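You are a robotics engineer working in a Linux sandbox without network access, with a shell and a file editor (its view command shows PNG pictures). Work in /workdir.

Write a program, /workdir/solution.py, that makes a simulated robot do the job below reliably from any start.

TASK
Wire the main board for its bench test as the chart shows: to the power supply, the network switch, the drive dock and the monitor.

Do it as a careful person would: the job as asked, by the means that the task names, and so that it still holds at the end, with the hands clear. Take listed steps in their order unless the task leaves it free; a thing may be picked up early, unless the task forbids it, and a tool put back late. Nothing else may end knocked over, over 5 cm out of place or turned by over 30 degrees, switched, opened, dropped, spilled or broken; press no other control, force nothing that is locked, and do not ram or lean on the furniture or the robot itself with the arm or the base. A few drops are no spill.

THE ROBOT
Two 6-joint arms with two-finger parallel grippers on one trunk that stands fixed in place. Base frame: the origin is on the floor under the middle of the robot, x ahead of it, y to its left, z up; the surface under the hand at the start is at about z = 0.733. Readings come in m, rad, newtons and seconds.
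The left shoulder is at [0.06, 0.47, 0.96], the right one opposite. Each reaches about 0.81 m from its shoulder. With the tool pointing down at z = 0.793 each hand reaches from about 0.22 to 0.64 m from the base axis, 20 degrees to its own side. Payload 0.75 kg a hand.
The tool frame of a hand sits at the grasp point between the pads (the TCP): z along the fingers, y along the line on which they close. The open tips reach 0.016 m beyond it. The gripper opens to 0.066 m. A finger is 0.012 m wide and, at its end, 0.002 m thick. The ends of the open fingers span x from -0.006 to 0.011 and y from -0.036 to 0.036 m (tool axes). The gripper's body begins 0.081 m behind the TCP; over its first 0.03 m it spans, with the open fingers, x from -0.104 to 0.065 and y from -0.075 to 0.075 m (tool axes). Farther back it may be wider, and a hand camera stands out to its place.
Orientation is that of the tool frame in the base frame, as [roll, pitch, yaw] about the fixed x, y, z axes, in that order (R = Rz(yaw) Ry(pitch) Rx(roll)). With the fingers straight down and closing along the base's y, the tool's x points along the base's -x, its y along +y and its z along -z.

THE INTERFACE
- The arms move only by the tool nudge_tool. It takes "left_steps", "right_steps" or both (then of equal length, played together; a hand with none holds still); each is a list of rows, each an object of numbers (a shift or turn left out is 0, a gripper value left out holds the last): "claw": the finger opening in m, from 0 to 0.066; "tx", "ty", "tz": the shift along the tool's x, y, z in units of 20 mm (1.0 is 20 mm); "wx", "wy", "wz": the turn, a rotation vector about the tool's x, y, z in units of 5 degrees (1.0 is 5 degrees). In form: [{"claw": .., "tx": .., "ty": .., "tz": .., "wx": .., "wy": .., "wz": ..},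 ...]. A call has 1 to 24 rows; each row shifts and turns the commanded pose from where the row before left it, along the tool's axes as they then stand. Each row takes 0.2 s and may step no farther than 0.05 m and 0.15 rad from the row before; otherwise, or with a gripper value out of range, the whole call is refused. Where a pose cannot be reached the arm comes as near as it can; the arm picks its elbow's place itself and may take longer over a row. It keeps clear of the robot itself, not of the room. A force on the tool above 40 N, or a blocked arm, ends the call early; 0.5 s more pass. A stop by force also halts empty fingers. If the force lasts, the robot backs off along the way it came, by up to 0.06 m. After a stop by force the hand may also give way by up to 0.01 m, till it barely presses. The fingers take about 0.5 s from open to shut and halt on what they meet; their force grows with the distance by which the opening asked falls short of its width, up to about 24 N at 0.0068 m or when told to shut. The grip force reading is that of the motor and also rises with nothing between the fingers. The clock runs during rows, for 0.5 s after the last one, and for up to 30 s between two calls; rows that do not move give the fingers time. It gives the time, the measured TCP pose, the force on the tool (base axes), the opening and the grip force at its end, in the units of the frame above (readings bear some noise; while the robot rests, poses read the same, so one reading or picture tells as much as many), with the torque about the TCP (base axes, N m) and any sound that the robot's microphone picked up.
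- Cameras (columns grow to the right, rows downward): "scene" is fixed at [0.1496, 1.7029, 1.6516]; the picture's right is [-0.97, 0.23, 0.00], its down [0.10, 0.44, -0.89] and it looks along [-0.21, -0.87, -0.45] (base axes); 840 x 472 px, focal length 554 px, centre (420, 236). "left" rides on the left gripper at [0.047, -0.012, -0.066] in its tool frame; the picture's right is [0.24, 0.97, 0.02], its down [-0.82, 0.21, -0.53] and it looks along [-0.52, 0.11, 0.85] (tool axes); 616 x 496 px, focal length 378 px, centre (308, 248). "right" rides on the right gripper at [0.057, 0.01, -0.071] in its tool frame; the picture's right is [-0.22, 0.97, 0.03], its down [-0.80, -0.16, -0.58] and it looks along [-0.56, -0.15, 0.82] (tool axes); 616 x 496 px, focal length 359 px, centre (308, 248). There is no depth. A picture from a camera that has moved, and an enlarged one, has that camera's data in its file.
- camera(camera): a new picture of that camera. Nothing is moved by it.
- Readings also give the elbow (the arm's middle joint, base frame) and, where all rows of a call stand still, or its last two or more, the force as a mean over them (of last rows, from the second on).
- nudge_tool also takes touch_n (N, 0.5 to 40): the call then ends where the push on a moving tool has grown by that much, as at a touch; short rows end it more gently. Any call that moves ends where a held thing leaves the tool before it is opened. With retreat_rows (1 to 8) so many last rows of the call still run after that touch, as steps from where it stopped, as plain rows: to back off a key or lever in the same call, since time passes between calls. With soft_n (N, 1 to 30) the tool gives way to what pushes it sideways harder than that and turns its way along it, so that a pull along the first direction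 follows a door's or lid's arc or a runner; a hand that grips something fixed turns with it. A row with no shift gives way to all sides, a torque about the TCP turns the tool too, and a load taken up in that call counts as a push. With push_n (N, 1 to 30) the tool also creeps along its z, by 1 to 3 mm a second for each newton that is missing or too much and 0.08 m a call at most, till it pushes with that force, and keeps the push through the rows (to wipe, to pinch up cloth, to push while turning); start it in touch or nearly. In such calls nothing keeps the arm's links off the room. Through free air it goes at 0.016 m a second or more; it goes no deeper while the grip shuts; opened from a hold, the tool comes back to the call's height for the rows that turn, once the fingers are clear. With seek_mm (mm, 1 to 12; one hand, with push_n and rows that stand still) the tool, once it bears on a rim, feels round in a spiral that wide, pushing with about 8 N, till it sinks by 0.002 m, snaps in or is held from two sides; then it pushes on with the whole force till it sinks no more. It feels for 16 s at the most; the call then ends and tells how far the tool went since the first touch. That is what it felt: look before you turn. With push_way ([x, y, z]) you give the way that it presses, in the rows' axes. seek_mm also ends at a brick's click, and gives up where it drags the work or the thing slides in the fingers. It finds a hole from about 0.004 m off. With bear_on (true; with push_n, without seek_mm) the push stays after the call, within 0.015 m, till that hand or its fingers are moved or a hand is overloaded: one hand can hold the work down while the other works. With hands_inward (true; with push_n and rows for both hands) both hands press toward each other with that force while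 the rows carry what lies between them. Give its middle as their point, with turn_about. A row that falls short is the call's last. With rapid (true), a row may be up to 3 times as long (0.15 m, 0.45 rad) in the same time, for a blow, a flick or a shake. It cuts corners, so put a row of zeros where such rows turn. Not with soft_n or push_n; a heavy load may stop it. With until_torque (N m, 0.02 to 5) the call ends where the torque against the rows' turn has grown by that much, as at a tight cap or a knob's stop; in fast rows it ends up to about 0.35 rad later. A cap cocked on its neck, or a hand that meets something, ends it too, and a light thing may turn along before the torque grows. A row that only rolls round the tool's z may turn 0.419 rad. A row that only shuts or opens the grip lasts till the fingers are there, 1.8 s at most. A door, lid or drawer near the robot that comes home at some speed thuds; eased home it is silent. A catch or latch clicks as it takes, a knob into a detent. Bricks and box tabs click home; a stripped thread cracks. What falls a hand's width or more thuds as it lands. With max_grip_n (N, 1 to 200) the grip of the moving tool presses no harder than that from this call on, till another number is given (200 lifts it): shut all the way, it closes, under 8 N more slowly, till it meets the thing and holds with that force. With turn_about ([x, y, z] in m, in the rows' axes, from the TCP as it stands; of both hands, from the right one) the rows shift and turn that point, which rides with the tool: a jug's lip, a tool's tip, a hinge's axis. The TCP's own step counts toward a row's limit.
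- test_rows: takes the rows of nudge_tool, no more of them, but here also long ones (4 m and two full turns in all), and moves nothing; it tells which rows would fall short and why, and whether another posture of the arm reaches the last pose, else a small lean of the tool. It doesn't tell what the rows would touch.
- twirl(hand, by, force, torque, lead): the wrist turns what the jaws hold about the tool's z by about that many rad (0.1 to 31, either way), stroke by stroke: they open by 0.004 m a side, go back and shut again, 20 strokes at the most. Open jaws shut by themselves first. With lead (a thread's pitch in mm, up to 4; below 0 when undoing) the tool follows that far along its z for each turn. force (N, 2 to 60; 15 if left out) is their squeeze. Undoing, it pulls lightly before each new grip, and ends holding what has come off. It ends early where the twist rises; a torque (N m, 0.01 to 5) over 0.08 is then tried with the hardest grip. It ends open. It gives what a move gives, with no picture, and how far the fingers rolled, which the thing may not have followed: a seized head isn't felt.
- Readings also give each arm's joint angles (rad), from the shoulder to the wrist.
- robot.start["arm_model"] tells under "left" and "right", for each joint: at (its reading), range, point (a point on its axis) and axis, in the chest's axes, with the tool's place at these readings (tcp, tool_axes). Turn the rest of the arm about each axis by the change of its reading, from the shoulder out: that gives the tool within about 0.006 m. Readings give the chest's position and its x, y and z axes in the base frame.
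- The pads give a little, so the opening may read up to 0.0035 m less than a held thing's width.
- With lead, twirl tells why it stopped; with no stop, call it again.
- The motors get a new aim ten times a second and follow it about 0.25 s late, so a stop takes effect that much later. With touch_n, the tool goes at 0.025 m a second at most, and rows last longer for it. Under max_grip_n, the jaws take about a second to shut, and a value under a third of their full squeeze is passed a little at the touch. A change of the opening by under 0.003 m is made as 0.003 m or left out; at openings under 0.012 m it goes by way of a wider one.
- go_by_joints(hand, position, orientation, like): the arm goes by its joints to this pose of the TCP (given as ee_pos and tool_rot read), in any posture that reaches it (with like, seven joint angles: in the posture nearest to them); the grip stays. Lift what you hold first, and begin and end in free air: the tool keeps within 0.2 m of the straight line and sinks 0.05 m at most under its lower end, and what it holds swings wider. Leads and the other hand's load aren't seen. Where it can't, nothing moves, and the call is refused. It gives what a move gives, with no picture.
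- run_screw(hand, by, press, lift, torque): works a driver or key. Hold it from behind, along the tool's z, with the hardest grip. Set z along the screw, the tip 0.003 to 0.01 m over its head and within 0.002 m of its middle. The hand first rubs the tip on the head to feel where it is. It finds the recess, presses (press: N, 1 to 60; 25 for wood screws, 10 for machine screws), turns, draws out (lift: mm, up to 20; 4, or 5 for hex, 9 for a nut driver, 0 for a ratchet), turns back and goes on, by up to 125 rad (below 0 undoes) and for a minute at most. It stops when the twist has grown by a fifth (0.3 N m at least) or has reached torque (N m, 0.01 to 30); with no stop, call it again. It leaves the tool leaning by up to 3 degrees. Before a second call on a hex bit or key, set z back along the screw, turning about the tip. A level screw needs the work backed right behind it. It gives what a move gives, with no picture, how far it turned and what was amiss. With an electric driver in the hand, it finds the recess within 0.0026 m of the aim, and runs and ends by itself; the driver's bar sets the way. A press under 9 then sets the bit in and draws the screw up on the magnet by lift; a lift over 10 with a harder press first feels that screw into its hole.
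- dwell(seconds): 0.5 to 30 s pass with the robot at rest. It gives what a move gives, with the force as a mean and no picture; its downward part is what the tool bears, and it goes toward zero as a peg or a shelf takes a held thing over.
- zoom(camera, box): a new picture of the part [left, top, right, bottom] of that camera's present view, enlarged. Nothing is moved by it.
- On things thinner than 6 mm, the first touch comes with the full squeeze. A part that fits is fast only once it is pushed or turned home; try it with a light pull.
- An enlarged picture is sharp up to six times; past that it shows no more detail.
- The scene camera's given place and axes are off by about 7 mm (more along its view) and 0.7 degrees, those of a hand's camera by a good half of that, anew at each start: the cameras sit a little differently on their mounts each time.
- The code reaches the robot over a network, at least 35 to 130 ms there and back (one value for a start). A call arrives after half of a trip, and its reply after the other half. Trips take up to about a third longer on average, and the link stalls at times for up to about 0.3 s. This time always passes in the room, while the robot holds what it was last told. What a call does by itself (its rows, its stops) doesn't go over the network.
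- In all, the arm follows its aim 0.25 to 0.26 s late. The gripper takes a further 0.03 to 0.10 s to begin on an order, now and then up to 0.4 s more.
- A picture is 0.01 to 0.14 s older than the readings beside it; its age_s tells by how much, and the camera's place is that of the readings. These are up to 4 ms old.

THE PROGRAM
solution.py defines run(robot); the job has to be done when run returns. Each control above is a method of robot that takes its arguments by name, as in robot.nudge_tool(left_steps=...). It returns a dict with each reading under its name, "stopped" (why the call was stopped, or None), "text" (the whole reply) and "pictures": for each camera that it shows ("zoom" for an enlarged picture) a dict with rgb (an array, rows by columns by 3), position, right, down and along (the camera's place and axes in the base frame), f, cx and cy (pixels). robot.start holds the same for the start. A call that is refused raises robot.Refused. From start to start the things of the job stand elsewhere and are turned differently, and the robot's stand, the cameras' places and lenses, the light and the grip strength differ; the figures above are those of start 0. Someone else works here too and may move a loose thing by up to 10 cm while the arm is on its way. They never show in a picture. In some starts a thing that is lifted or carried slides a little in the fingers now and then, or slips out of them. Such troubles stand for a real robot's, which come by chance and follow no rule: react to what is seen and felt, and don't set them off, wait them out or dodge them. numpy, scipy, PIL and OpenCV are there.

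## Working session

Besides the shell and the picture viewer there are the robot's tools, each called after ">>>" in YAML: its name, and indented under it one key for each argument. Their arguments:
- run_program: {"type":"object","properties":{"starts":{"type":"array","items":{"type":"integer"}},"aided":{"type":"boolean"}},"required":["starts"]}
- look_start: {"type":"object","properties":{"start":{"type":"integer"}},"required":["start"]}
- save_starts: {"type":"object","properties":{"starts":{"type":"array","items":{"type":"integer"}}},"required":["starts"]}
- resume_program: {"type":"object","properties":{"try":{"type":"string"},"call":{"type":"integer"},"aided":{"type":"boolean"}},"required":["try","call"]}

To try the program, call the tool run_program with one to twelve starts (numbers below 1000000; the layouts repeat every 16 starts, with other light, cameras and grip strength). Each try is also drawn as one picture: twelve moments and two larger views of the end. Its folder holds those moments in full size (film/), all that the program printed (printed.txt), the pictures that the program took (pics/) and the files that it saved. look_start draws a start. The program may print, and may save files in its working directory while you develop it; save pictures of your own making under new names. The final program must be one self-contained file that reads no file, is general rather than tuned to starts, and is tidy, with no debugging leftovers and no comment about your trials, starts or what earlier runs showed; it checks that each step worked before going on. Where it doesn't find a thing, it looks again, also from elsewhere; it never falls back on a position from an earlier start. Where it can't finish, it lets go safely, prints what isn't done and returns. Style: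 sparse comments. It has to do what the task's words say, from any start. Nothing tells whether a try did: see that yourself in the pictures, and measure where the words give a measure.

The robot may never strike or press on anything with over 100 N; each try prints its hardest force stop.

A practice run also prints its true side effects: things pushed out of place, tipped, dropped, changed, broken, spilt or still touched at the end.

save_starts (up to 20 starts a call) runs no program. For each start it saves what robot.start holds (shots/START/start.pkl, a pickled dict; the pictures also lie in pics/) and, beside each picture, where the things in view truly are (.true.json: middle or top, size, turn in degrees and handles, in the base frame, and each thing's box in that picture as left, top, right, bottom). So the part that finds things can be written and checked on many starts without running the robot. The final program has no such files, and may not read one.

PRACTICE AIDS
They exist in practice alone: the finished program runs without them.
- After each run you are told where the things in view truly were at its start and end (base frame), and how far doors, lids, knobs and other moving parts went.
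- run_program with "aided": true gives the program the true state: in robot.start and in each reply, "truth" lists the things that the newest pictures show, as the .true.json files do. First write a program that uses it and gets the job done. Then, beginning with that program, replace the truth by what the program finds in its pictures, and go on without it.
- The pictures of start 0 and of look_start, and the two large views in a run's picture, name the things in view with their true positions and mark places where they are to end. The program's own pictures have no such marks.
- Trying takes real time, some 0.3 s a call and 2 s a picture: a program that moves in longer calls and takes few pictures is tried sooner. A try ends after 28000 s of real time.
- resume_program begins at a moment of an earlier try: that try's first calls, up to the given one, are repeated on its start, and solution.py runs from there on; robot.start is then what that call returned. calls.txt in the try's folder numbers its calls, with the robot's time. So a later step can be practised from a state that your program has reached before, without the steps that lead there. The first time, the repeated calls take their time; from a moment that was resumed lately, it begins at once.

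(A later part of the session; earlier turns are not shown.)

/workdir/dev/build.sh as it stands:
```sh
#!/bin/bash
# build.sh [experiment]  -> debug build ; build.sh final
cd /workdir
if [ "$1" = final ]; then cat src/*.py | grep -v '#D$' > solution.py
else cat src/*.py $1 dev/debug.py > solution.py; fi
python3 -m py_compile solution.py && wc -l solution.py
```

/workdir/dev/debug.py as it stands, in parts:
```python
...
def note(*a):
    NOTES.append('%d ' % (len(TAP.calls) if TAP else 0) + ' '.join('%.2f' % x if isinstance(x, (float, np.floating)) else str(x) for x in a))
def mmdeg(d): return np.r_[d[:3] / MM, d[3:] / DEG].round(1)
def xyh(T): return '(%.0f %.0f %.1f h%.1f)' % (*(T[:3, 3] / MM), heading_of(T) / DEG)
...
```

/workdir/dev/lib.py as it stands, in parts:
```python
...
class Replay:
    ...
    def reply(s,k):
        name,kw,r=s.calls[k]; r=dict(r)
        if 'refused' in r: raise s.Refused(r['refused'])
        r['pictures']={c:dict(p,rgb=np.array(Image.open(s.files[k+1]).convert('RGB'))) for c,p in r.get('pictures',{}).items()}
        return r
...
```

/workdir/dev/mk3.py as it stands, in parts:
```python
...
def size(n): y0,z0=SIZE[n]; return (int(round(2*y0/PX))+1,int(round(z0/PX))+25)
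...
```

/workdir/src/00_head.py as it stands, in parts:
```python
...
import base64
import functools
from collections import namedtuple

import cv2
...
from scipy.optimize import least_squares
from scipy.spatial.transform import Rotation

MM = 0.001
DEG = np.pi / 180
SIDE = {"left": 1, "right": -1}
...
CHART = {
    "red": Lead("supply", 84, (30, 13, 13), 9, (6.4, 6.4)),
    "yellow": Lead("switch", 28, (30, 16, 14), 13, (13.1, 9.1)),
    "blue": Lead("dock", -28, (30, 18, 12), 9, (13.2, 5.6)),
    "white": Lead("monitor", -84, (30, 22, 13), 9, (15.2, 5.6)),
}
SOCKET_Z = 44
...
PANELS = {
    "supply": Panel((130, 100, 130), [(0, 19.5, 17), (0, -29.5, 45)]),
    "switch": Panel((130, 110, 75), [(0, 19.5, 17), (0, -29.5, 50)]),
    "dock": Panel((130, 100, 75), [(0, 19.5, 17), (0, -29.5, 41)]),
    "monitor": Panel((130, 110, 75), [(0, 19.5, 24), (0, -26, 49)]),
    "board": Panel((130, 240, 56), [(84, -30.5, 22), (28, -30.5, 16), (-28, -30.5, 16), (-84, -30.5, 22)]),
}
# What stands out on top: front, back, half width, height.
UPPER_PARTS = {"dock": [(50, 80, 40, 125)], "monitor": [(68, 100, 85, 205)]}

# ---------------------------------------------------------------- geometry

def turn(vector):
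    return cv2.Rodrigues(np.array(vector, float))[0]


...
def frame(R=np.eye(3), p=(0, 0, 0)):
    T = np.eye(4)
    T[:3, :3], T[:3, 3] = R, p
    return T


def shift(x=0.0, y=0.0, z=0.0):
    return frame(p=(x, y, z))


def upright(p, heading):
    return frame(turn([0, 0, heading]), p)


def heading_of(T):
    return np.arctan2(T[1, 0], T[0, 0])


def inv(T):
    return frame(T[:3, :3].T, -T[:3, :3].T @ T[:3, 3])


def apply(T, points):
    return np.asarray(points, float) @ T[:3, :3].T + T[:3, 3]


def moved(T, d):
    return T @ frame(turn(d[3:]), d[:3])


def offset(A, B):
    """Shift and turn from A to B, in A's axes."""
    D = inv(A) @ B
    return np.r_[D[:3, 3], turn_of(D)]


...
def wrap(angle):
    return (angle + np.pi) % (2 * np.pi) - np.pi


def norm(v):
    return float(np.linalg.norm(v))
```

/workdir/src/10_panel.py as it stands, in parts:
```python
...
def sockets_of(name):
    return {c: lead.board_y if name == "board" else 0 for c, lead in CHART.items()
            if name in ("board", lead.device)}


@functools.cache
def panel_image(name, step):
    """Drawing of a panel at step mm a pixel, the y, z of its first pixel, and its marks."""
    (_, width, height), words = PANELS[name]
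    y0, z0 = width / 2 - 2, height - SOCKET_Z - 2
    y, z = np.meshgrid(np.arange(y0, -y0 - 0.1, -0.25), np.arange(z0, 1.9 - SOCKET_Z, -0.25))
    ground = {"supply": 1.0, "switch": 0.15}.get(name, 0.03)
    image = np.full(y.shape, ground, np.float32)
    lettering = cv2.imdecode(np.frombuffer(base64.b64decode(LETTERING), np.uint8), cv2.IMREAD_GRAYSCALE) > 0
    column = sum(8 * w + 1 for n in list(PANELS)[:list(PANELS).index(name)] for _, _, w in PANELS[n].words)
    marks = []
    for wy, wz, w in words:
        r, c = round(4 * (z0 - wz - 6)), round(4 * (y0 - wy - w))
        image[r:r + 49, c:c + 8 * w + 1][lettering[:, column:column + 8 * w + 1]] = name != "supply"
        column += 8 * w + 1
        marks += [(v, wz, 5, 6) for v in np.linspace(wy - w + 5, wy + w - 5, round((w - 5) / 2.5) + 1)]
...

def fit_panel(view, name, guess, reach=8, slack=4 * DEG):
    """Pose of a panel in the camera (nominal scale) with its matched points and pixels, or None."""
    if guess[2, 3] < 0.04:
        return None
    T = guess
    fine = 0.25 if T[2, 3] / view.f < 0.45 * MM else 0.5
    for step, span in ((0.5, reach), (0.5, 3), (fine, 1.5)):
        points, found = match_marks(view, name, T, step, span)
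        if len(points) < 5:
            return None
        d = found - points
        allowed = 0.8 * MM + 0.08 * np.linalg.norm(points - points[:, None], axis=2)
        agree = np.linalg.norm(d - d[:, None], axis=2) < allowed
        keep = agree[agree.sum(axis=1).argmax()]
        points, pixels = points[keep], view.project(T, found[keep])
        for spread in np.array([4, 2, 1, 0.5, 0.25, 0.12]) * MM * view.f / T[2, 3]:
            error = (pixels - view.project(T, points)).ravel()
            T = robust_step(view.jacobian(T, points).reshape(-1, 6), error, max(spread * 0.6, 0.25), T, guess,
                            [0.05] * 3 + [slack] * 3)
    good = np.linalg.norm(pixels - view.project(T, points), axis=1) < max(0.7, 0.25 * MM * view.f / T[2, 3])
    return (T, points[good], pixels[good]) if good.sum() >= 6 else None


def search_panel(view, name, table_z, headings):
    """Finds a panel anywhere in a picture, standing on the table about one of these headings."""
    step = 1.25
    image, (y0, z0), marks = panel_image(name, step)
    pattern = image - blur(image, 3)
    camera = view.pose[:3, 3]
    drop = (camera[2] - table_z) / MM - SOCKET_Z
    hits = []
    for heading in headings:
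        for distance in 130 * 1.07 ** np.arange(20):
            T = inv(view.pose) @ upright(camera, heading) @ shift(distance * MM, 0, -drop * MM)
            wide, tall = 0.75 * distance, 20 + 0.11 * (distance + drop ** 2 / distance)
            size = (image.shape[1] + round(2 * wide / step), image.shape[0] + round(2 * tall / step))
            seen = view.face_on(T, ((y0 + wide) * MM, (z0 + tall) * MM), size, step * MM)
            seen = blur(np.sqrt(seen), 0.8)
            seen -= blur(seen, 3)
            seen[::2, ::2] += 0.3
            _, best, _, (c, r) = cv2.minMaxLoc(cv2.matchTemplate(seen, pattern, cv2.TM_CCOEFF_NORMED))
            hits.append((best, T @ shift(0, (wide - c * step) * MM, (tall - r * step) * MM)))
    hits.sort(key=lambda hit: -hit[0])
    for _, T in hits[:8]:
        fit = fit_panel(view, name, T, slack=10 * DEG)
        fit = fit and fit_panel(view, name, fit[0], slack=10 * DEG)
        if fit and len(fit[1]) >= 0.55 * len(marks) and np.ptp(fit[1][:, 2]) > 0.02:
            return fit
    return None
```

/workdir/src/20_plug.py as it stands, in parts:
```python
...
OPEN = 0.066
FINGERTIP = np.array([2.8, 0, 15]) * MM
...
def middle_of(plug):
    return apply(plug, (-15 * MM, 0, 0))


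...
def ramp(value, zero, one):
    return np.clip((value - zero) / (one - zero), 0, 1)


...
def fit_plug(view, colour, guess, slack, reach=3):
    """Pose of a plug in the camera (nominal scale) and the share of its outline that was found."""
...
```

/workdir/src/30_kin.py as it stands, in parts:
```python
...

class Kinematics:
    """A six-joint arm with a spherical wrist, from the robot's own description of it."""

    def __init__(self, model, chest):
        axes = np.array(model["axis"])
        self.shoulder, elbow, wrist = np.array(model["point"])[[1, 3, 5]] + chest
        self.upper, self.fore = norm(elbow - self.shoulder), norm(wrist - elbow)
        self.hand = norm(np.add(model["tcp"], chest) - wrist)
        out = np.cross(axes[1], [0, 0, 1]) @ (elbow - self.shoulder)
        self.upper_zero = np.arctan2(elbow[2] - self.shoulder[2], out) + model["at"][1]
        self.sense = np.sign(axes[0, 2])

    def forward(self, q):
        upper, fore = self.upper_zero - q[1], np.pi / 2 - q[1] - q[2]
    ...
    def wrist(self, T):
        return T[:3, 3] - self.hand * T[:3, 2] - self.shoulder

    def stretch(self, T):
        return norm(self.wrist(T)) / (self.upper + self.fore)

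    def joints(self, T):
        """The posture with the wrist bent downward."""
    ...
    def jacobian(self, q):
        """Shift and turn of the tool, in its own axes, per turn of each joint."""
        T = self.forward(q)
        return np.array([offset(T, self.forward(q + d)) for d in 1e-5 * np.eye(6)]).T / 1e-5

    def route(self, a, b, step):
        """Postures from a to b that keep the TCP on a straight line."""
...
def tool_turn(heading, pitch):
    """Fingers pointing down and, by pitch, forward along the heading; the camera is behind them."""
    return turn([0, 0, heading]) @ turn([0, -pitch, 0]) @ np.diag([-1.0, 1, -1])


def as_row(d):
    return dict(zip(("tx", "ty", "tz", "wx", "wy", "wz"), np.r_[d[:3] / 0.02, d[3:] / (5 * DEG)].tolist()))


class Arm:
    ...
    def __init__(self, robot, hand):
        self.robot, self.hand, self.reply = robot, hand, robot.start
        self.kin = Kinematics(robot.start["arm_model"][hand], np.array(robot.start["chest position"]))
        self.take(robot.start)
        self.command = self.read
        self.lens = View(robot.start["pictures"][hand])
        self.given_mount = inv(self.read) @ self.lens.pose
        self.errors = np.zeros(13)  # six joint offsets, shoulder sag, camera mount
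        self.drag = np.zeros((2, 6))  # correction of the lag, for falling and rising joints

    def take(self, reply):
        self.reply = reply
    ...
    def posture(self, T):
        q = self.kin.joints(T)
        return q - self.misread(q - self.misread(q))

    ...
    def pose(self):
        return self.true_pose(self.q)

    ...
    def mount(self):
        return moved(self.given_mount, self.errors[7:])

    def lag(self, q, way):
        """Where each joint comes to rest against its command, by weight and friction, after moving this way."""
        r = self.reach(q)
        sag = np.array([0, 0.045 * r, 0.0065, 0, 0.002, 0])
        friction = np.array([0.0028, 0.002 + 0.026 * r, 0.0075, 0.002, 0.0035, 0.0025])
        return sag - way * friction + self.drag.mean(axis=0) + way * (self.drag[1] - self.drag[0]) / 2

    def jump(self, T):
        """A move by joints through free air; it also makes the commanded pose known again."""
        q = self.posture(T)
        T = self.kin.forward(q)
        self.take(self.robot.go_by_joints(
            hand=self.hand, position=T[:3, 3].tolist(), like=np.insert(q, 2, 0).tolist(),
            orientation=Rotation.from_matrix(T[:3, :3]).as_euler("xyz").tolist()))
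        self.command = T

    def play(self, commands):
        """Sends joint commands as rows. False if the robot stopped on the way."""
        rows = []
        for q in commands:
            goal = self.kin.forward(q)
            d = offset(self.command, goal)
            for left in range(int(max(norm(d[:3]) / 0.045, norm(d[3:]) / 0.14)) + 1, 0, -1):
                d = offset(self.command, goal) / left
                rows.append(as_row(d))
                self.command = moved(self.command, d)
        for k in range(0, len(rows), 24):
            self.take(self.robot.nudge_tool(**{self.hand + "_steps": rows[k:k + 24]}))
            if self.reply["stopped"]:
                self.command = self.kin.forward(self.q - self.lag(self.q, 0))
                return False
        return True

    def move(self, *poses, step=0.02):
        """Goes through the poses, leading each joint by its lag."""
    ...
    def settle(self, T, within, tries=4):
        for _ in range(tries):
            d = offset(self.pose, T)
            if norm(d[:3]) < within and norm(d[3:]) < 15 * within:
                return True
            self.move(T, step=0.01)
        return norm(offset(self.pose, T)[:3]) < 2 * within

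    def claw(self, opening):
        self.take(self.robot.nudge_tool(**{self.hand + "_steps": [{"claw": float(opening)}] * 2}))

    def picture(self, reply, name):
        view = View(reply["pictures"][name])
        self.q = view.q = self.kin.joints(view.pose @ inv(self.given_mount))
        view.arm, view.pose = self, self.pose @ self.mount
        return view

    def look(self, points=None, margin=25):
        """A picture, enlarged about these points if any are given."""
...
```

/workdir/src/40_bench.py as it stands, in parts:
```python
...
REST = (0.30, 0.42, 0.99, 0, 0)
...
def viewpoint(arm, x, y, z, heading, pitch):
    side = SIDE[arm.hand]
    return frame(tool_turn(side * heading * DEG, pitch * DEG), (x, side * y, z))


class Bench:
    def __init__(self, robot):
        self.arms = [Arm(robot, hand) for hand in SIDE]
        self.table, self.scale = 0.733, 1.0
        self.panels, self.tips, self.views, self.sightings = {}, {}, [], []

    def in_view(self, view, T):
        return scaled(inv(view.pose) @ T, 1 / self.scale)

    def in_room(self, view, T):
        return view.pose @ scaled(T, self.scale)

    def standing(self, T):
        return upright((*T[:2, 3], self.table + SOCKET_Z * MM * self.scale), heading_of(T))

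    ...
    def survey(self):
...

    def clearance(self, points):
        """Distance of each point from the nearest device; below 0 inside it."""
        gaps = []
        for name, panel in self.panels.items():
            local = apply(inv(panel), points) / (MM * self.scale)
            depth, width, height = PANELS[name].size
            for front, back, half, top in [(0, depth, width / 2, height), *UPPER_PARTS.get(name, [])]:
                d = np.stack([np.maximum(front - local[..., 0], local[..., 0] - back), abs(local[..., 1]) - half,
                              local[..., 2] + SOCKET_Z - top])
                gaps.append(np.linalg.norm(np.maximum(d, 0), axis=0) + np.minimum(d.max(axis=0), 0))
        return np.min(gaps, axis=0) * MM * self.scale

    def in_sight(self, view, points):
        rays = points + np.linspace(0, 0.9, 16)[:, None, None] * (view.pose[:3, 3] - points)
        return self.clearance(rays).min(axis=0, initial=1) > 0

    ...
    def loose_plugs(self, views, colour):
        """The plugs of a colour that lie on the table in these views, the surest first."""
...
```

View /workdir/v/a.png

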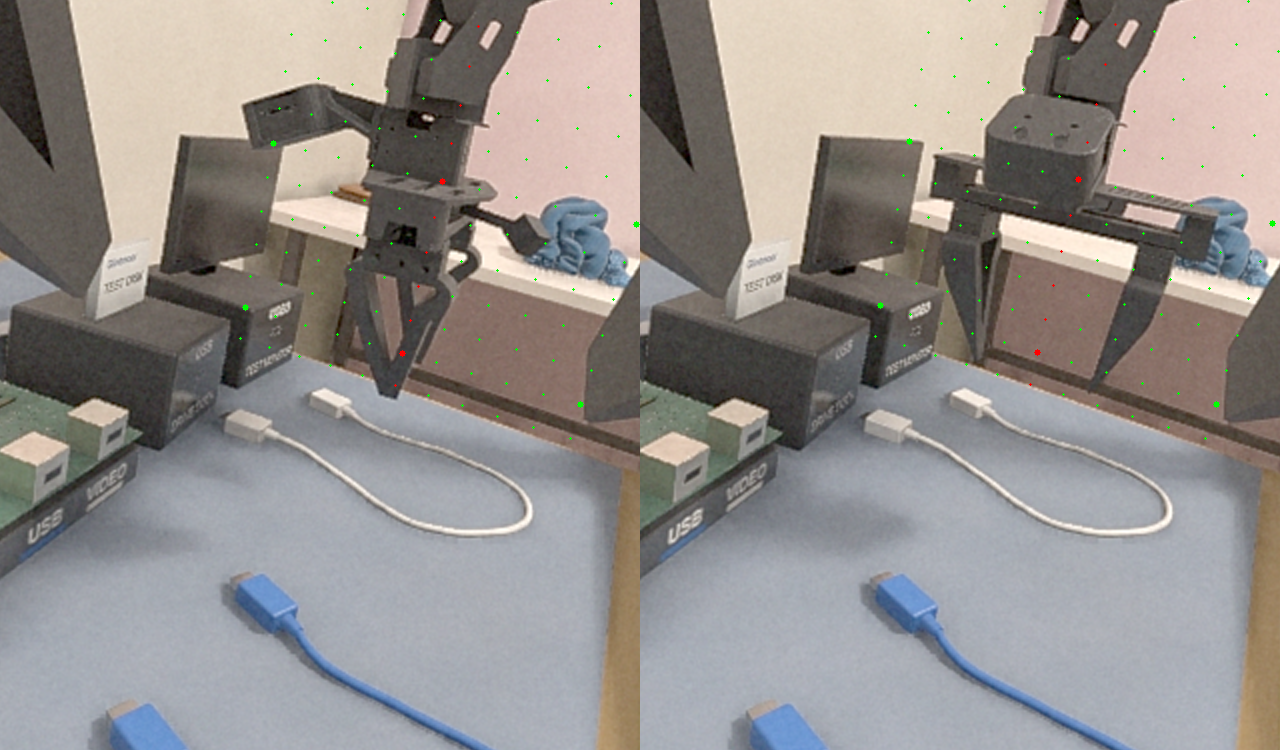

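```bash
cd /workdir && python3 - <<'E'
s=open('src/00_head.py').read()
a=s.index("# What stands out on top"); b=s.index("\n\n# ---------------------------------------------------------------- geometry")
s=s[:a]+'''# The devices as boxes on the table: front, back, middle y, half width, height.
SOLIDS = {
    "supply": [(0, 130, 0, 50, 130), (-9, 0, 34, 8, 72), (-9, 0, -34, 8, 72)],
    "switch": [(0, 130, 0, 55, 75)],
    "dock": [(0, 130, 0, 50, 75), (50, 80, 0, 40, 125)],
    "monitor": [(0, 130, 0, 55, 75), (68, 100, 0, 85, 205)],
    "board": [(0, 130, 0, 120, 31), (62, 125, 0, 108, 45)] + [(0, 30, y, 13, 54.5) for y in (84, 28, -28, -84)],
}
'''+s[b:]
s=s.replace("from scipy.spatial.transform","from scipy.spatial import cKDTree\nfrom scipy.spatial.transform").replace("import functools\n","import functools\nimport itertools\n")
open('src/00_head.py','w').write(s)

s=open('src/30_kin.py').read()
s=s.replace('''class Kinematics:''','''COMPLIANCE = 1 / np.array([190.0, 250, 290, 105, 115, 40])  # rad per N m


class Kinematics:''')
s=s.replace('''def as_row(d):''','''@functools.cache
def hand_points(opening):
    """Points on the hand, in tool axes, with the fingers this many mm apart."""
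    points = []
    for z in (15, 8, 0, -10, -20, -35, -50, -65, -80):
        up = min(15 - z, 65)
        for x in np.linspace(-2.2 - 0.35 * up, 7.8 + 0.25 * up, 3):
            points += [(x, side * (opening / 2 + y), z) for side in (1, -1) for y in (0, 2 + min(0.42 * up, 22))]
    for box in ([(-24, 24), (-75, 75), (-103, -81)], [(-30, 42), (-32, 32), (-230, -100)],
                [(-118, -30), (-28, 28), (-137, -99)]):
        points += itertools.product(*(np.linspace(a, b, int((b - a) / 25) + 2) for a, b in box))
    return np.array(points) * MM


def as_row(d):''')
s=s.replace('''        self.drag = np.zeros((2, 6))  # correction of the lag, for falling and rising joints
''','''        self.drag = np.zeros((2, 6))  # correction of the lag, for falling and rising joints
        self.command_known = False
''')
s=s.replace('''        self.command = T

''','''        self.command, self.command_known = T, True

''')
s=s.replace('''            if self.reply["stopped"]:
                self.command = self.kin.forward(self.q - self.lag(self.q, 0))
''','''            if self.reply["stopped"] or "out of reach" in self.reply["text"]:
                self.command, self.command_known = self.kin.forward(self.q - self.lag(self.q, 0)), False
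''')
s=s.replace('''    def claw(self, opening):''','''    def levers(self, q):
        """Joint torques per force at the fingertips (base axes)."""
        J = self.kin.jacobian(q)
        return (J[:3].T + np.cross(J[3:].T, FINGERTIP)) @ self.kin.forward(q)[:3, :3].T

    def bear(self, T, force, way):
        """Aims at T against a load. Returns how much more force along the way was needed, or None if stopped."""
        q = self.posture(T)
        levers = self.levers(q)
        command = q - self.lag(q, np.clip((q - self.q) / 0.0012, -1, 1)) + COMPLIANCE * (levers @ force)
        if self.room(command) < 0 or not self.play([command]):
            return None
        lever = levers @ way
        return lever @ (q - self.q) / (lever @ (COMPLIANCE * lever))

    def room(self, q):
        """How far the shoulder is from its stop, or the elbow from being straight."""
        return min(self.kin.lowest - q[1], self.kin.upper_zero + q[2] - np.pi / 2 - 0.16)

    def strain(self, T):
        """A cost for working at T; infinite if the arm cannot."""
        q = self.posture(T)
        if self.room(q) < 0.03 or q[2] > 2.9 or not 0.1 < q[4] < 2.1 or abs(q[3]) > 2.4 or abs(q[5]) > 2.95:
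            return np.inf
        return float(3 * ramp(self.room(q), 0.2, 0.03) ** 2 + 3 * ramp(self.kin.stretch(T), 0.92, 0.99) ** 2
                     + 5 * ramp(q[4], 0.4, 0.1) ** 2 + ramp(abs(q[3]), 1.5, 2.4))

    def body(self, T, opening):
        lens = self.mount[:3, 3] + 0.013 * np.vstack([np.eye(3), -np.eye(3)])
        return apply(T, np.vstack([hand_points(round(opening / MM)), lens]))

    def forearm(self, T):
        q = self.kin.joints(T)
        elbow = turn([0, 0, self.kin.sense * q[0]]) @ turn([0, q[1] - self.kin.upper_zero, 0])[:, 0] * self.kin.upper
        return self.kin.shoulder + np.linspace(elbow, self.kin.wrist(T), 12)

    def claw(self, opening):''')
s=s.replace('''        self.sense = np.sign(axes[0, 2])
''','''        self.sense = np.sign(axes[0, 2])
        self.lowest = model["range"][1][1] - 0.005
''')
open('src/30_kin.py','w').write(s)

s=open('src/40_bench.py').read()
a=s.index("    def clearance("); b=s.index("    def in_sight(")
s=s[:a]+'''    def clearance(self, points):
        """Distance of each point from the nearest device or plugged-in plug; below 0 inside it."""
        gaps = []
        for name, panel in self.panels.items():
            x, y, z = np.moveaxis(apply(inv(panel), points) / (MM * self.scale), -1, 0)
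            boxes = [(*box, 0) for box in SOLIDS[name]]
            boxes += [(-48, 0, middle, CHART[colour].body[1] / 2, SOCKET_Z + 7, SOCKET_Z - 7)
                      for colour, middle in sockets_of(name).items() if (name, colour) in self.plugged]
            for front, back, middle, half, top, bottom in boxes:
                d = np.stack([np.maximum(front - x, x - back), abs(y - middle) - half,
                              np.maximum(z + SOCKET_Z - top, bottom - SOCKET_Z - z)])
                gaps.append(np.linalg.norm(np.maximum(d, 0), axis=0) + np.minimum(d.max(axis=0), 0))
        return np.min(gaps, axis=0) * MM * self.scale

'''+s[b:]
s=s.replace("self.sightings = {}, {}, [], []\n","self.sightings = {}, {}, [], []\n        self.plugged = set()\n").replace("np.linspace(0, 0.9, 16)","np.linspace(0, 0.8, 25)")
open('src/40_bench.py','w').write(s)
E
cat > src/50_job.py <<'E'


# ---------------------------------------------------------------- the job

UP = np.array([0.0, 0.0, 1.0])
Grasp = namedtuple("Grasp", "cost arm grip opening")


class Setback(Exception):
    """A step did not work; the plug is tried afresh."""


def around(T, xs, ys, zs):
    return apply(T, np.array(list(itertools.product(xs, ys, zs))) * MM)


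def raised(T, height):
    return shift(z=height) @ T


class Job(Bench):
    def other(self, arm):
        return self.arms[arm is self.arms[0]]

    def gap_to_other(self, arm, T, opening, its_pose=None):
        other = self.other(arm)
        its_pose = other.pose if its_pose is None else its_pose
        if norm(its_pose[:3, 3] - T[:3, 3]) > 0.5:
            return 0.2
        mine = ((arm.body(T, opening), 0), (arm.forearm(T), 0.04))
        its = ((other.body(its_pose, other.width), 0), (other.forearm(its_pose), 0.04))
        return min(cKDTree(a).query(b)[0].min() - ra - rb for a, ra in mine for b, rb in its)

    def gap(self, arm, T, opening):
        return min(self.clearance(arm.body(T, opening)).min(), self.clearance(arm.forearm(T)).min() - 0.035)

    def travel(self, arm, goal, step=0.025):
        """Goes to the goal, by a higher or nearer way if the straight one passes something too closely."""
        def lifted(T, height, back):
            return shift(-back, 0, max(0, self.table + height - T[2, 3])) @ T

        best = (-1, None)
        for height, back in ((0, 0), (0.1, 0.02), (0.14, 0.04), (0.1, 0.08), (0.19, 0.04), (0.19, 0.1), (0.26, 0.08)):
            way = [lifted(arm.pose, height, back), lifted(goal, height, back), goal] if height else [goal]
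            postures = [arm.kin.joints(T) for T in [arm.pose, *way]]
            path = [arm.kin.forward(q) for a, b in itertools.pairwise(postures) for q in arm.kin.route(a, b, 0.03)]
            gaps = [min(self.gap(arm, T, arm.width), self.gap_to_other(arm, T, arm.width)) for T in [arm.pose, *path]]
            best = max(best, (min(gaps), way), key=lambda item: item[0])
            if min(gaps) > min(0.018, gaps[0] - 0.002, gaps[-1] - 0.002):
                break
        if height:  #D
            note("travel", arm.hand, height, back, best[0] / MM)  #D
        if not arm.move(*best[1], step=step):
            raise Setback("the arm was stopped on its way")

    def rest(self, arm):
        goal = viewpoint(arm, *REST)
        if norm(arm.pose[:3, 3] - goal[:3, 3]) > 0.03:
            self.travel(arm, goal, 0.035)
        if not arm.command_known:
            arm.jump(goal)

    # ------------------------------------------------------------ looking

    def overlook(self, arm, point, heading, pitch, distance):
        """Takes a picture with the point in the part of the view that the fingers leave free."""
        R = tool_turn(heading, pitch)
        ray = arm.mount[:3, :3] @ [0, -0.25, 0.97]
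        T = frame(R, point - R @ (arm.mount[:3, 3] + distance * ray))
        while (arm.strain(T) > 4 and arm.kin.stretch(T) > 0.85) or self.gap(arm, T, arm.width) < 0.02:
            T = shift(-0.007, 0.007 * SIDE[arm.hand] * (arm.kin.stretch(T) > 0.85), 0.005) @ T
        self.rest(self.other(arm))
        self.travel(arm, T)
        return arm.look()

    def nearer_arm(self, point):
        return self.arms[int(point[1] < 0)]

    def find_plug(self, colour, near):
        """The loose plug of this colour that lies nearest to where it is expected."""
        ys = [panel[1, 3] for panel in self.panels.values()]
        front = np.median([panel[0, 3] for panel in self.panels.values()])
        spots = [np.array([front - back, y, self.table]) for back in (0.08, 0.2)
                 for y in np.linspace(min(ys) - 0.03, max(ys) + 0.03, 6)]
        spots.sort(key=lambda spot: norm(spot - near))
        for k, spot in enumerate([near, near, *spots[:8]]):
            arm = self.nearer_arm(spot)
            if arm.width < OPEN - 0.004:
                arm.claw(OPEN)
            heading = -SIDE[arm.hand] * (40 if k == 1 else 10) * DEG
            plugs = self.loose_plugs([self.overlook(arm, spot, heading, 0, 0.24)], colour)
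            plugs = plugs[:2 - sum(c == colour for _, c in self.plugged)]
            if plugs:
                return min(plugs, key=lambda T: norm(middle_of(T) - near))
        raise Setback("no loose plug was found")

    def find_panel(self, arm, name):
        """Looks for a device that is not where it was."""
        last = self.panels[name]
        for side, distance in ((0, 0.3), (0.09, 0.3), (-0.09, 0.3), (0, 0.38)):
            heading = np.clip(heading_of(last), -0.6, 0.6)
            view = self.overlook(arm, apply(last, (0, side, 0)), heading, 25 * DEG, distance)
            fit = search_panel(view, name, self.table, heading_of(last) + np.array([0, 15, -15, 30, -30]) * DEG)
            if fit:
                self.panels[name] = self.standing(self.in_room(view, fit[0]))
                note("found again", name, mmdeg(offset(last, self.panels[name])))  #D
                return
        raise Setback(f"the {name} was not found")

    def track_panel(self, view, name, reach=8, slack=1.5 * DEG):
        guess = self.in_view(view, self.standing(self.panels[name]))
        fit = fit_panel(view, name, guess, reach, (0.4 * DEG, 0.4 * DEG, slack))
        if fit:
            self.panels[name] = self.in_room(view, fit[0])
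        self.marks = len(fit[1]) if fit else 0  #D
        return bool(fit)

    def track_plug(self, view, colour, held, slack):
        """The plug's pose in the hand, or None if it is not seen there."""
        T, quality = fit_plug(view, colour, self.in_view(view, view.arm.pose @ held), slack)
        self.quality = quality  #D
        return inv(view.arm.pose) @ self.in_room(view, T) if quality > 0.4 else None

    def sight(self, arm, name, colour, held, slack=1.5 * DEG):
        """Measures the held plug and its socket in one picture."""
        if arm.width < 0.6 * CHART[colour].body[1] * MM:
            raise Setback("the plug slipped out of the fingers")
        frame_points = [around(arm.pose @ held, (-42, 0), (-12, 12), (0,)),
                        around(self.socket(name, colour), (0,), (-60, 60), (-38, 25))]
        view = arm.look(np.vstack(frame_points), 10)
        seen = self.track_panel(view, name, slack=slack)
        now = self.track_plug(view, colour, held, [3 * MM, 1 * MM, 3 * MM, 0.5 * DEG, 5 * DEG, 0.5 * DEG])
        if now is None:
            raise Setback("the plug is not seen in the fingers")
        return now, seen

    # ------------------------------------------------------------ taking and laying down

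    def grip_on(self, colour, pitch, skew=0.0):
        """The tool's pose in the frame of a plug that it holds by the sides."""
        R = tool_turn(skew, pitch)
        height = 1.5 + 5 * np.sin(abs(pitch)) - CHART[colour].body[2] * self.scale / 2
        back = (17 + 4 * ramp(pitch, 18 * DEG, 8 * DEG)) * self.scale
        return frame(R, np.array([-back, 0, height]) * MM - R @ FINGERTIP)

    def grasps(self, colour, plug):
        width = CHART[colour].body[1] * MM * self.scale
        for arm, pitch, skew in itertools.product(self.arms, range(-10, 45, 5), (0, 15, -15, 30, -30)):
            grip = self.grip_on(colour, pitch * DEG, skew * DEG)
            T, opening = plug @ grip, width + 0.011 + 0.0003 * abs(skew)
            cost = arm.strain(T) + abs(skew) / 8 + ((pitch - 20) / 15) ** 2
            if cost < np.inf and arm.strain(raised(T, 0.06)) < np.inf and (T @ arm.mount)[2, 3] > self.table + 0.028:
                gap = min(self.gap(arm, raised(T, height), opening) for height in (0, 0.02, 0.04))
                if gap > 0.001:
                    yield Grasp(cost + 3 * ramp(gap, 0.01, 0), arm, grip, opening), self.grip_on(colour, pitch * DEG)

    def plugging_cost(self, arm, name, colour, grip):
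        socket = self.socket(name, colour)
        gap = self.gap(arm, socket @ grip, CHART[colour].body[1] * MM + 0.006)
        cost = arm.strain(socket @ shift(0.008) @ grip) + 0.5 * arm.strain(socket @ shift(-0.045) @ grip)
        if name != "board":
            cost += min(arm.strain(socket @ shift(0.07) @ grip), 8) / 2
        return cost + 3 * ramp(gap, 0.008, 0) if gap > 0.001 else np.inf

    def plan(self, name, colour, plug):
        """A grasp that serves for plugging in, or else one and a place from which the plug is taken anew."""
        grasps = sorted(self.grasps(colour, plug), key=lambda item: item[0].cost)[:30]
        plans = [(g.cost + self.plugging_cost(g.arm, name, colour, grip), g, None) for g, grip in grasps]
        if plans and min(plan[0] for plan in plans) > 9:
            socket = self.socket(name, colour)
            finals = [(arm, self.grip_on(colour, p * DEG)) for arm in self.arms for p in range(5, 40, 5)]
            finals = [(self.plugging_cost(arm, name, colour, grip), arm, grip) for arm, grip in finals]
            for back, side, swing in itertools.product((0.1, 0.13, 0.16), (0, 0.04, -0.04), (0, 0.3, -0.3)):
                place = upright((*apply(socket, (-back, side, 0))[:2], self.lying_height(colour)),
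                                heading_of(socket) + swing)
                then = min(cost + arm.strain(place @ grip) for cost, arm, grip in finals) + abs(swing)
                then += 10 * norm(place[:3, 3] - plug[:3, 3]) + self.crowding(colour, place)
                plans += [(7 + g.cost + g.arm.strain(place @ grip) + then, g, place) for g, grip in grasps[:6]]
        cost, grasp, place = min(plans, key=lambda plan: plan[0], default=(np.inf, None, None))
        if cost == np.inf:
            raise Setback("the plug lies where it cannot be taken")
        note("plan", xyh(plug), grasp.arm.hand, "cost", cost, "pitch", np.arccos(-grasp.grip[2, 2]) / DEG,  #D
             "open", grasp.opening / MM, "relay " + xyh(place) if place is not None else "")  #D
        return grasp, place

    def lying_height(self, colour):
        return self.table + CHART[colour].body[2] / 2 * MM * self.scale

    def crowding(self, colour, place):
        others = [spot for key, spot in self.expected.items() if key not in self.plugged]
        nearest = min(norm(spot - middle_of(place)) for spot in others)
        return 5 * ramp(nearest, 0.06, 0.03) + 10 * ramp(self.clearance(middle_of(place) + 0.035 * UP), 0.06, 0.03)

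    def refit_lying(self, arm, colour, plug):
        view = arm.look(around(plug, (-50, 20), (-22, 22), (0,)))
        roll = 0.1 if colour == "red" else 6
        T, quality = fit_plug(view, colour, self.in_view(view, plug), [5 * MM] * 3 + [roll * DEG, 5 * DEG, 8 * DEG], 4)
        found = self.in_room(view, T)
        note("  lying", quality, mmdeg(offset(plug, found)))  #D
        if quality < 0.5:
            raise Setback("the plug is no longer where it was seen")
        middle, flat = middle_of(found), found[2, 2] > np.cos(4 * DEG)
        above = middle[2] - self.lying_height(colour)
        if above < 0 or (flat and above < 0.003):
            ray = middle - view.pose[:3, 3]
            middle = middle - ray * (above - np.clip(above / 2, -0.0005, 0.0005)) / ray[2]
        return (upright(middle, heading_of(found)) if flat else frame(found[:3, :3], middle)) @ shift(15 * MM)

    def pick(self, grasp, colour, plug):
        """Takes the plug up and returns its pose in the hand."""
        arm, grip = grasp.arm, grasp.grip
        self.rest(self.other(arm))
        arm.claw(grasp.opening)
        self.travel(arm, raised(plug @ grip, 0.07))
        arm.move(raised(plug @ grip, 0.04))
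        for _ in range(3):
            before, plug = plug, self.refit_lying(arm, colour, plug)
            if arm.pose[2, 3] - (plug @ grip)[2, 3] < 0.025 and norm(middle_of(plug) - middle_of(before)) < 0.003:
                break
            arm.settle(raised(plug @ grip, 0.017), 1.5 * MM)
        if not arm.settle(plug @ grip, 1.2 * MM, 3):
            note("  short", mmdeg(offset(plug, arm.pose @ inv(grip))), arm.force)  #D
            if arm.pose[2, 3] - (plug @ grip)[2, 3] > 0.0045:
                raise Setback("the fingers did not get down beside the plug")
        arm.claw(0)
        self.holding = (arm, colour)
        across = apply(inv(arm.pose), middle_of(plug)) * (1, 0, 1)
        axis = (arm.pose[:3, :3].T @ plug[:3, 0]) * (1, 0, 1)
        axis /= norm(axis)
        self.held = frame(np.c_[axis, (0, 1, 0), np.cross(axis, (0, 1, 0))], across) @ shift(15 * MM)
        note("  width", arm.width / MM - CHART[colour].body[1] * self.scale)  #D
        if not -2.3 < arm.width / MM - CHART[colour].body[1] * self.scale < 0.5:
            raise Setback("the fingers did not close on the plug's sides")
        arm.move(raised(arm.pose, 0.03), step=0.01)
        view = arm.look(around(arm.pose @ self.held, (-45, 10), (-15, 15), (0,)))
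        held = self.track_plug(view, colour, self.held, [4 * MM, 1 * MM, 4 * MM, 1 * DEG, 10 * DEG, 1 * DEG])
        if held is None:
            raise Setback("the plug is not seen in the fingers")
        note("  in hand", self.quality, mmdeg(offset(self.held, held)))  #D
        self.held = held

    def carry(self, arm, goal):
        """Brings the held plug to a pose, over the leads that are already plugged in."""
        height = self.table + 0.075
        plug = arm.pose @ self.held
        self.travel(arm, raised(plug, max(0, height - plug[2, 3])) @ shift(-0.015) @ inv(self.held), 0.012)
        self.travel(arm, raised(goal, max(0, height - goal[2, 3])) @ inv(self.held), 0.015)

    def lay_down(self, arm, place):
        self.carry(arm, place)
        arm.move(raised(place, 0.012) @ inv(self.held), step=0.012)
        arm.settle(place @ inv(self.held), 1.5 * MM, 2)
        self.let_go(arm)

    def let_go(self, arm):
        arm.claw(min(OPEN, arm.width + 0.011))
        self.holding = None
        clear = raised(arm.pose @ shift(z=-0.012), 0.015)
        arm.move(clear, raised(clear @ shift(z=-0.02), max(0.02, self.table + 0.07 - clear[2, 3])), step=0.01)

    # ------------------------------------------------------------ holding a device

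    def plan_hold(self, arm, name, colour, busy):
        """A pose in which this arm presses the device down while the other one works at the poses busy."""
        if name == "board":
            spots = [(15, y, 54.5) for c, y in sockets_of(name).items() if c != colour]
            spots += [(48, y, 31) for y in (-108, -56, 0, 56, 108)]
        else:
            spots = [(x, y, PANELS[name].size[2]) for x in (20, 38) for y in (-30, 0, 30)]
        options = []
        for (x, y, z), swing, pitch, roll in itertools.product(spots, (0, 20, -20, -40), (25, 40, 50, 60),
                                                               range(-135, 136, 45)):
            point = apply(self.panels[name], np.array([x, y, z - SOCKET_Z]) * MM * self.scale)
            out = point - arm.kin.shoulder
            R = tool_turn(np.arctan2(out[1], out[0]) + SIDE[arm.hand] * swing * DEG, pitch * DEG)
            R = R @ turn([0, 0, roll * DEG])
            T = frame(R, point - R @ FINGERTIP + abs(5 * MM * R[2, 0]) * UP)
            cost = arm.strain(raised(T, -0.015)) + arm.strain(raised(T, 0.04)) / 2
            options.append((cost + abs(y - sockets_of(name)[colour]) / 40 + pitch / 40 + abs(roll) / 150 + (z < 40), T))
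        for cost, T in sorted(options, key=lambda item: item[0]):
            if cost > 12:
                break
            body = arm.body(T, 0)
            body = body[np.linalg.norm(body - apply(T, FINGERTIP), axis=1) > 0.03]
            if self.clearance(body).min() > 0.004 and all(
                    self.gap_to_other(arm, raised(T, height), 0, pose) > 0.02 for pose in busy for height in (0, 0.03)):
                note("hold", cost, apply(inv(self.panels[name]) @ T, FINGERTIP) / MM, arm.posture(T))  #D
                return T
        return None

    def hold(self, arm, T):
        arm.claw(0)
        self.travel(arm, raised(T, 0.03) @ shift(z=-0.06), 0.03)
        self.pressing = (arm, T)
        arm.move(raised(T, 0.03))
        arm.settle(raised(T, 0.008), 2 * MM, 2)
        force = 0.0
        for _ in range(14):
            height = arm.pose[2, 3] - T[2, 3] - 0.004
            more = arm.bear(raised(T, height), -force * UP, -UP)
            if more is None or height < -0.016 or force + more > 20:
                break
            force = max(0, force + more)
        note("  pressing", force, more, mmdeg(offset(T, arm.pose)), arm.force)  #D

    def end_hold(self):
        if self.pressing:
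            (arm, T), self.pressing = self.pressing, None
            arm.move(raised(T, 0.03), raised(T, 0.03) @ shift(z=-0.06), step=0.012)
            self.rest(arm)

    # ------------------------------------------------------------ plugging in

    def level_socket(self, name, colour):
        socket = self.socket(name, colour)
        return upright(socket[:3, 3], heading_of(socket))

    def approach(self, arm, name, colour):
        """Brings the plug in front of its socket and makes sure that the device is still there."""
        for _ in range(3):
            self.carry(arm, self.socket(name, colour) @ shift(-0.06))
            view = arm.look()
            if self.track_panel(view, name, 12, 5 * DEG):
                return
            arm.move(self.socket(name, colour) @ shift(-0.07, 0, 0.008) @ inv(self.held), step=0.012)
            if self.track_panel(arm.look(), name, 12, 5 * DEG):
                return
            self.find_panel(arm, name)
        raise Setback(f"the {name} is not seen from in front of its socket")

    def line_up(self, arm, name, colour):
        tip = CHART[colour].tip * MM * self.scale
        for gap in (0.025, 0.01, 0.004, 0.003, 0.0025, 0.003, 0.0025, 0.003, 0.0025):
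            if not arm.move(self.level_socket(name, colour) @ shift(-tip - gap) @ inv(self.held), step=0.007):
                break
            self.held, seen = self.sight(arm, name, colour, self.held)
            miss = offset(self.level_socket(name, colour), arm.pose @ self.held @ shift(tip))
            note("  line", self.quality, self.marks, mmdeg(miss))  #D
            if miss[0] > -0.0055 and norm(miss[1:3]) < 0.9 * MM and norm(miss[3:]) < 2 * DEG:
                return
        raise Setback("the plug could not be lined up")

    def row_heading(self):
        """The way that the row of devices faces, and with it the rail behind them."""
        middles = np.array([apply(panel, (0.065, 0, 0)) for panel in self.panels.values()])
        return -np.arctan(np.polyfit(middles[:, 1], middles[:, 0], 1)[0])

    def push_home(self, arm, name, colour):
        """Pushes until the plug snaps in, following the device if it slides back to the rail."""
        tip, held = CHART[colour].tip * MM * self.scale, self.held
        trail, force, snapped, step = [self.level_socket(name, colour)], 0.0, False, 0.003
        square = self.row_heading()
        for _ in range(70):
            socket = trail[-1]
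            depth = offset(socket, arm.pose @ held)[0]
            askew = wrap(heading_of(socket) - square)
            steer = np.sign(askew) * ramp(abs(askew), 15 * DEG, 25 * DEG) * (norm(offset(trail[0], socket)[:2]) > 0.004)
            steer *= not self.pressing and not snapped
            aim = socket @ upright((step * (1 - 0.7 * abs(steer)), 0.004 * steer, 0), -0.035 * steer) @ shift(depth)
            more = arm.bear(aim @ inv(held), force * socket[:3, 0] + 3 * steer * socket[:3, 1], socket[:3, 0])
            if more is None:
                break
            was_snapped, snapped = snapped, snapped or "snap" in arm.reply["text"]
            self.held, seen = self.sight(arm, name, colour, self.held, 4 * DEG)
            trail.append(self.level_socket(name, colour))
            inside = offset(trail[-1], arm.pose @ self.held)
            slid = offset(socket, trail[-1])[0]
            note("  f %.0f" % (force + more), (socket[:3, :3].T @ arm.force).round().astype(int), self.quality, self.marks,  #D
                 mmdeg(inside)[[0, 1, 2, 4, 5]], "dev", mmdeg(offset(trail[0], trail[-1]))[[0, 1, 5]],  #D
                 "slip", offset(held, self.held)[0] / MM)  #D
            if (was_snapped or force + more > 22) and inside[0] > -1.1 * MM:
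                return trail
            if inside[0] < 1.2 * MM - tip and (force + more > 9 or offset(trail[0], trail[-1])[0] > 0.006):
                raise Setback("the plug met the rim of its socket")
            if force + more > 30 or norm(arm.force) > 37:
                break
            force = max(0, force + 0.8 * more)
            step = 0.0045 if slid > 0.003 else 0.003 if force < 18 else 0.002
        if snapped:
            return trail
        raise Setback("the plug did not go home")

    def draw_back(self, arm, name, colour, trail):
        """Brings a device that has slid far back along its trail, by a light pull on the seated plug."""
        def astray(socket):
            middle = shift(0.065)
            d = offset(trail[0] @ middle, socket @ middle)
            return max(norm(d[:2]) / 0.05, abs(d[5]) / (30 * DEG))

        force, held = 0.0, self.held
        for _ in range(60 * (astray(trail[-1]) > 0.85)):
            socket = self.level_socket(name, colour)
            if astray(socket) < 0.75:
                break
            while len(trail) > 1 and (norm(offset(socket, trail[-1])[:2]) < 0.015 or astray(trail[-1]) > astray(socket)):
                trail.pop()
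            d = offset(socket, trail[-1]) * (1, 1, 0, 0, 0, 1)
            way = socket[:3, :3] @ d[:3] / norm(d[:3])
            aim = moved(socket, d * 0.004 / norm(d[:3])) @ shift(offset(socket, arm.pose @ held)[0])
            more = arm.bear(aim @ inv(held), force * way, way)
            self.held, seen = self.sight(arm, name, colour, self.held, 4 * DEG)
            inside = offset(self.level_socket(name, colour), arm.pose @ self.held)
            note("  pull %.0f" % (force + more), (socket[:3, :3].T @ arm.force).round().astype(int), self.quality, self.marks,  #D
                 mmdeg(inside)[[0, 1, 2, 4, 5]], "dev", mmdeg(offset(trail[0], self.socket(name, colour)))[[0, 1, 5]])  #D
            if inside[0] < -2.5 * MM:
                return False
            if more is None or force + more > 15:
                break
            force = max(0, force + 0.8 * more)
        return True

    def plug_in(self, arm, name, colour):
        self.approach(arm, name, colour)
        busy = [self.socket(name, colour) @ shift(x) @ inv(self.held) for x in (-0.035, 0.008)] + [arm.pose]
        hold = self.plan_hold(self.other(arm), name, colour, busy)
        if hold is not None:
            self.hold(self.other(arm), hold)
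        self.line_up(arm, name, colour)
        trail = self.push_home(arm, name, colour)
        if not self.pressing and not self.draw_back(arm, name, colour, trail):
            self.push_home(arm, name, colour)
        arm.play([arm.q - arm.lag(arm.q, 0)])
        self.let_go(arm)
        self.plugged.add((name, colour))
        self.end_hold()

    def put_away(self, name, colour):
        """After a setback: lays down what is held and clears both hands."""
        if self.holding:
            arm = self.holding[0]
            plug = arm.pose @ self.held
            if arm.width > 0.004 and plug[2, 3] > self.table + 0.02:
                back = 0.04 if self.clearance(plug[:3, 3]) < 0.04 else 0
                arm.move(plug @ shift(-back) @ inv(self.held), step=0.006)
                self.end_hold()
                place = upright((*plug[:2, 3], self.lying_height(colour)), heading_of(plug)) @ shift(-2.3 * back)
                self.lay_down(arm, place)
            else:
                self.let_go(arm)
            self.expected[name, colour] = np.r_[arm.pose[:2, 3], self.table]
        self.end_hold()
        for arm in self.arms:
            arm.move(raised(arm.pose, max(0, self.table + 0.08 - arm.pose[2, 3])), step=0.012)
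            if not arm.command_known:
                self.rest(arm)

    def connect(self, name, colour):
        for _ in range(6):
            try:
                plug = self.find_plug(colour, self.expected[name, colour])
                self.expected[name, colour] = middle_of(plug)
                grasp, place = self.plan(name, colour, plug)
                self.pick(grasp, colour, plug)
                if place is None:
                    self.plug_in(grasp.arm, name, colour)
                    return
                self.lay_down(grasp.arm, place)
                self.expected[name, colour] = middle_of(place)
            except Setback as setback:
                note("SETBACK", setback)  #D
                print(f"{colour} plug for the {name}: {setback}")
                self.put_away(name, colour)

    def work(self):
        self.holding = self.pressing = self.held = None
        self.expected = {}
        self.survey()
        for colour in ("yellow", "blue", "red", "white"):
            names = sorted(("board", CHART[colour].device), key=lambda name: self.socket(name, colour)[1, 3])
            spots = [middle_of(T) for T in self.loose_plugs(self.views, colour)[:2]]
            spots = spots or [apply(self.socket(name, colour), (-0.12, 0, -0.04)) for name in names]
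            spots.sort(key=lambda spot: spot[1])
            ends = [(names[0], spots[0]), (names[1], spots[-1])]
            ends.sort(key=lambda end: norm(self.socket(end[0], colour)[:3, 3] - end[1]))
            self.expected.update({(name, colour): spot for name, spot in ends})
        for name, colour in self.expected:
            note("=====", name, colour)  #D
            self.connect(name, colour)
        for arm in self.arms:
            self.rest(arm)
        note("PLUGGED", len(self.plugged))  #D


def run(robot):
    Job(robot).work()
E
python3 - <<'E'
s=open('/workdir/src/10_panel.py').read()
s=s.replace("def fit_panel(view, name, guess, reach=8, slack=4 * DEG):","def fit_panel(view, name, guess, reach=8, slack=(10 * DEG,) * 3):").replace("[0.05] * 3 + [slack] * 3)","[0.05, 0.05, 0.05, *slack])").replace(", slack=10 * DEG)",")")
open('/workdir/src/10_panel.py','w').write(s)
E
dev/build.sh
```

```text
1448 solution.py
```

>>> run_program:
  starts: [0]
  aided: true

```text
start 0: the program ran to its end; ended at 1255 s after 1193 calls; force stops 1, the hardest at 40 N; side effects: test screen was pushed out of place; picture: runs/013_start0/film.png
truly, at the start (base frame, m): red lead middle [0.308, 0.162, 0.735]; red plug middle [0.397, 0.229, 0.74], turned -92.0 degrees; red plug middle [0.442, 0.159, 0.74], turned -63.0 degrees; yellow lead middle [0.392, 0.048, 0.737]; yellow plug middle [0.519, 0.085, 0.74], turned -100.0 degrees; yellow plug middle [0.496, 0.054, 0.74], turned -83.0 degrees; blue lead middle [0.301, -0.038, 0.737]; blue plug middle [0.414, -0.027, 0.74], turned -118.0 degrees; blue plug middle [0.407, -0.128, 0.739], turned -117.0 degrees; white lead middle [0.362, -0.32, 0.736]; white plug middle [0.494, -0.302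, 0.74], turned -92.0 degrees; white plug middle [0.457, -0.39, 0.74], turned -108.0 degrees; drive dock middle [0.594, -0.279, 0.794], turned -87.0 degrees; test monitor middle [0.59, -0.427, 0.833], turned -95.0 degrees; main board test rig middle [0.588, -0.082, 0.76], turned -90.0 degrees; network switch middle [0.626, 0.112, 0.77], turned -92.0 degrees
truly, at the end (base frame, m): red lead middle [0.426, 0.185, 0.746]; red plug middle [0.58, 0.291, 0.776], turned -93.0 degrees; red plug middle [0.427, -0.006, 0.741], turned -133.0 degrees; yellow lead middle [0.434, 0.006, 0.754]; yellow plug middle [0.561, 0.109, 0.777], turned -89.0 degrees; yellow plug middle [0.529, -0.05, 0.777], turned -85.0 degrees; blue lead middle [0.419, -0.144, 0.75]; blue plug middle [0.531, -0.104, 0.777], turned -86.0 degrees; blue plug middle [0.525, -0.235, 0.775], turned -106.0 degrees; white lead middle [0.376, -0.155, 0.742]; white plug middle [0.457, -0.203, 0.76], turned 172.0 degrees; white plug middle [0.464, -0.174, 0.74], turned -80.0 degrees; test monitor middle [0.398, -0.333, 0.833], turned -149.0 degrees; wireless card middle [0.57, 0.494, 0.746], turned -95.0 degrees; green memory card middle [0.577, 0.573, 0.746], turned -95.0 degrees; drive dock middle [0.601, -0.255, 0.794], turned -104.0 degrees
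blue plug for the board: the plug met the rim of its socket
red plug for the supply: the plug could not be lined up
red plug for the board: the plug could not be lined up
red plug for the board: the plug could not be lined up
red plug for the board: the plug is not seen in the fingers
red plug for the board: the plug is not seen in the fingers
red plug for the board: the plug met the rim of its socket
red plug for the board: the plug could not be lined up
white plug for the board: no loose plug was found
white plug for the board: no loose plug was found
white plug for the board: no loose plug was found
white plug for the board: the plug could not be lined up
white plug for the board: the fingers did not get down beside the plug
white plug for the board: the plug is no longer where it was seen
```

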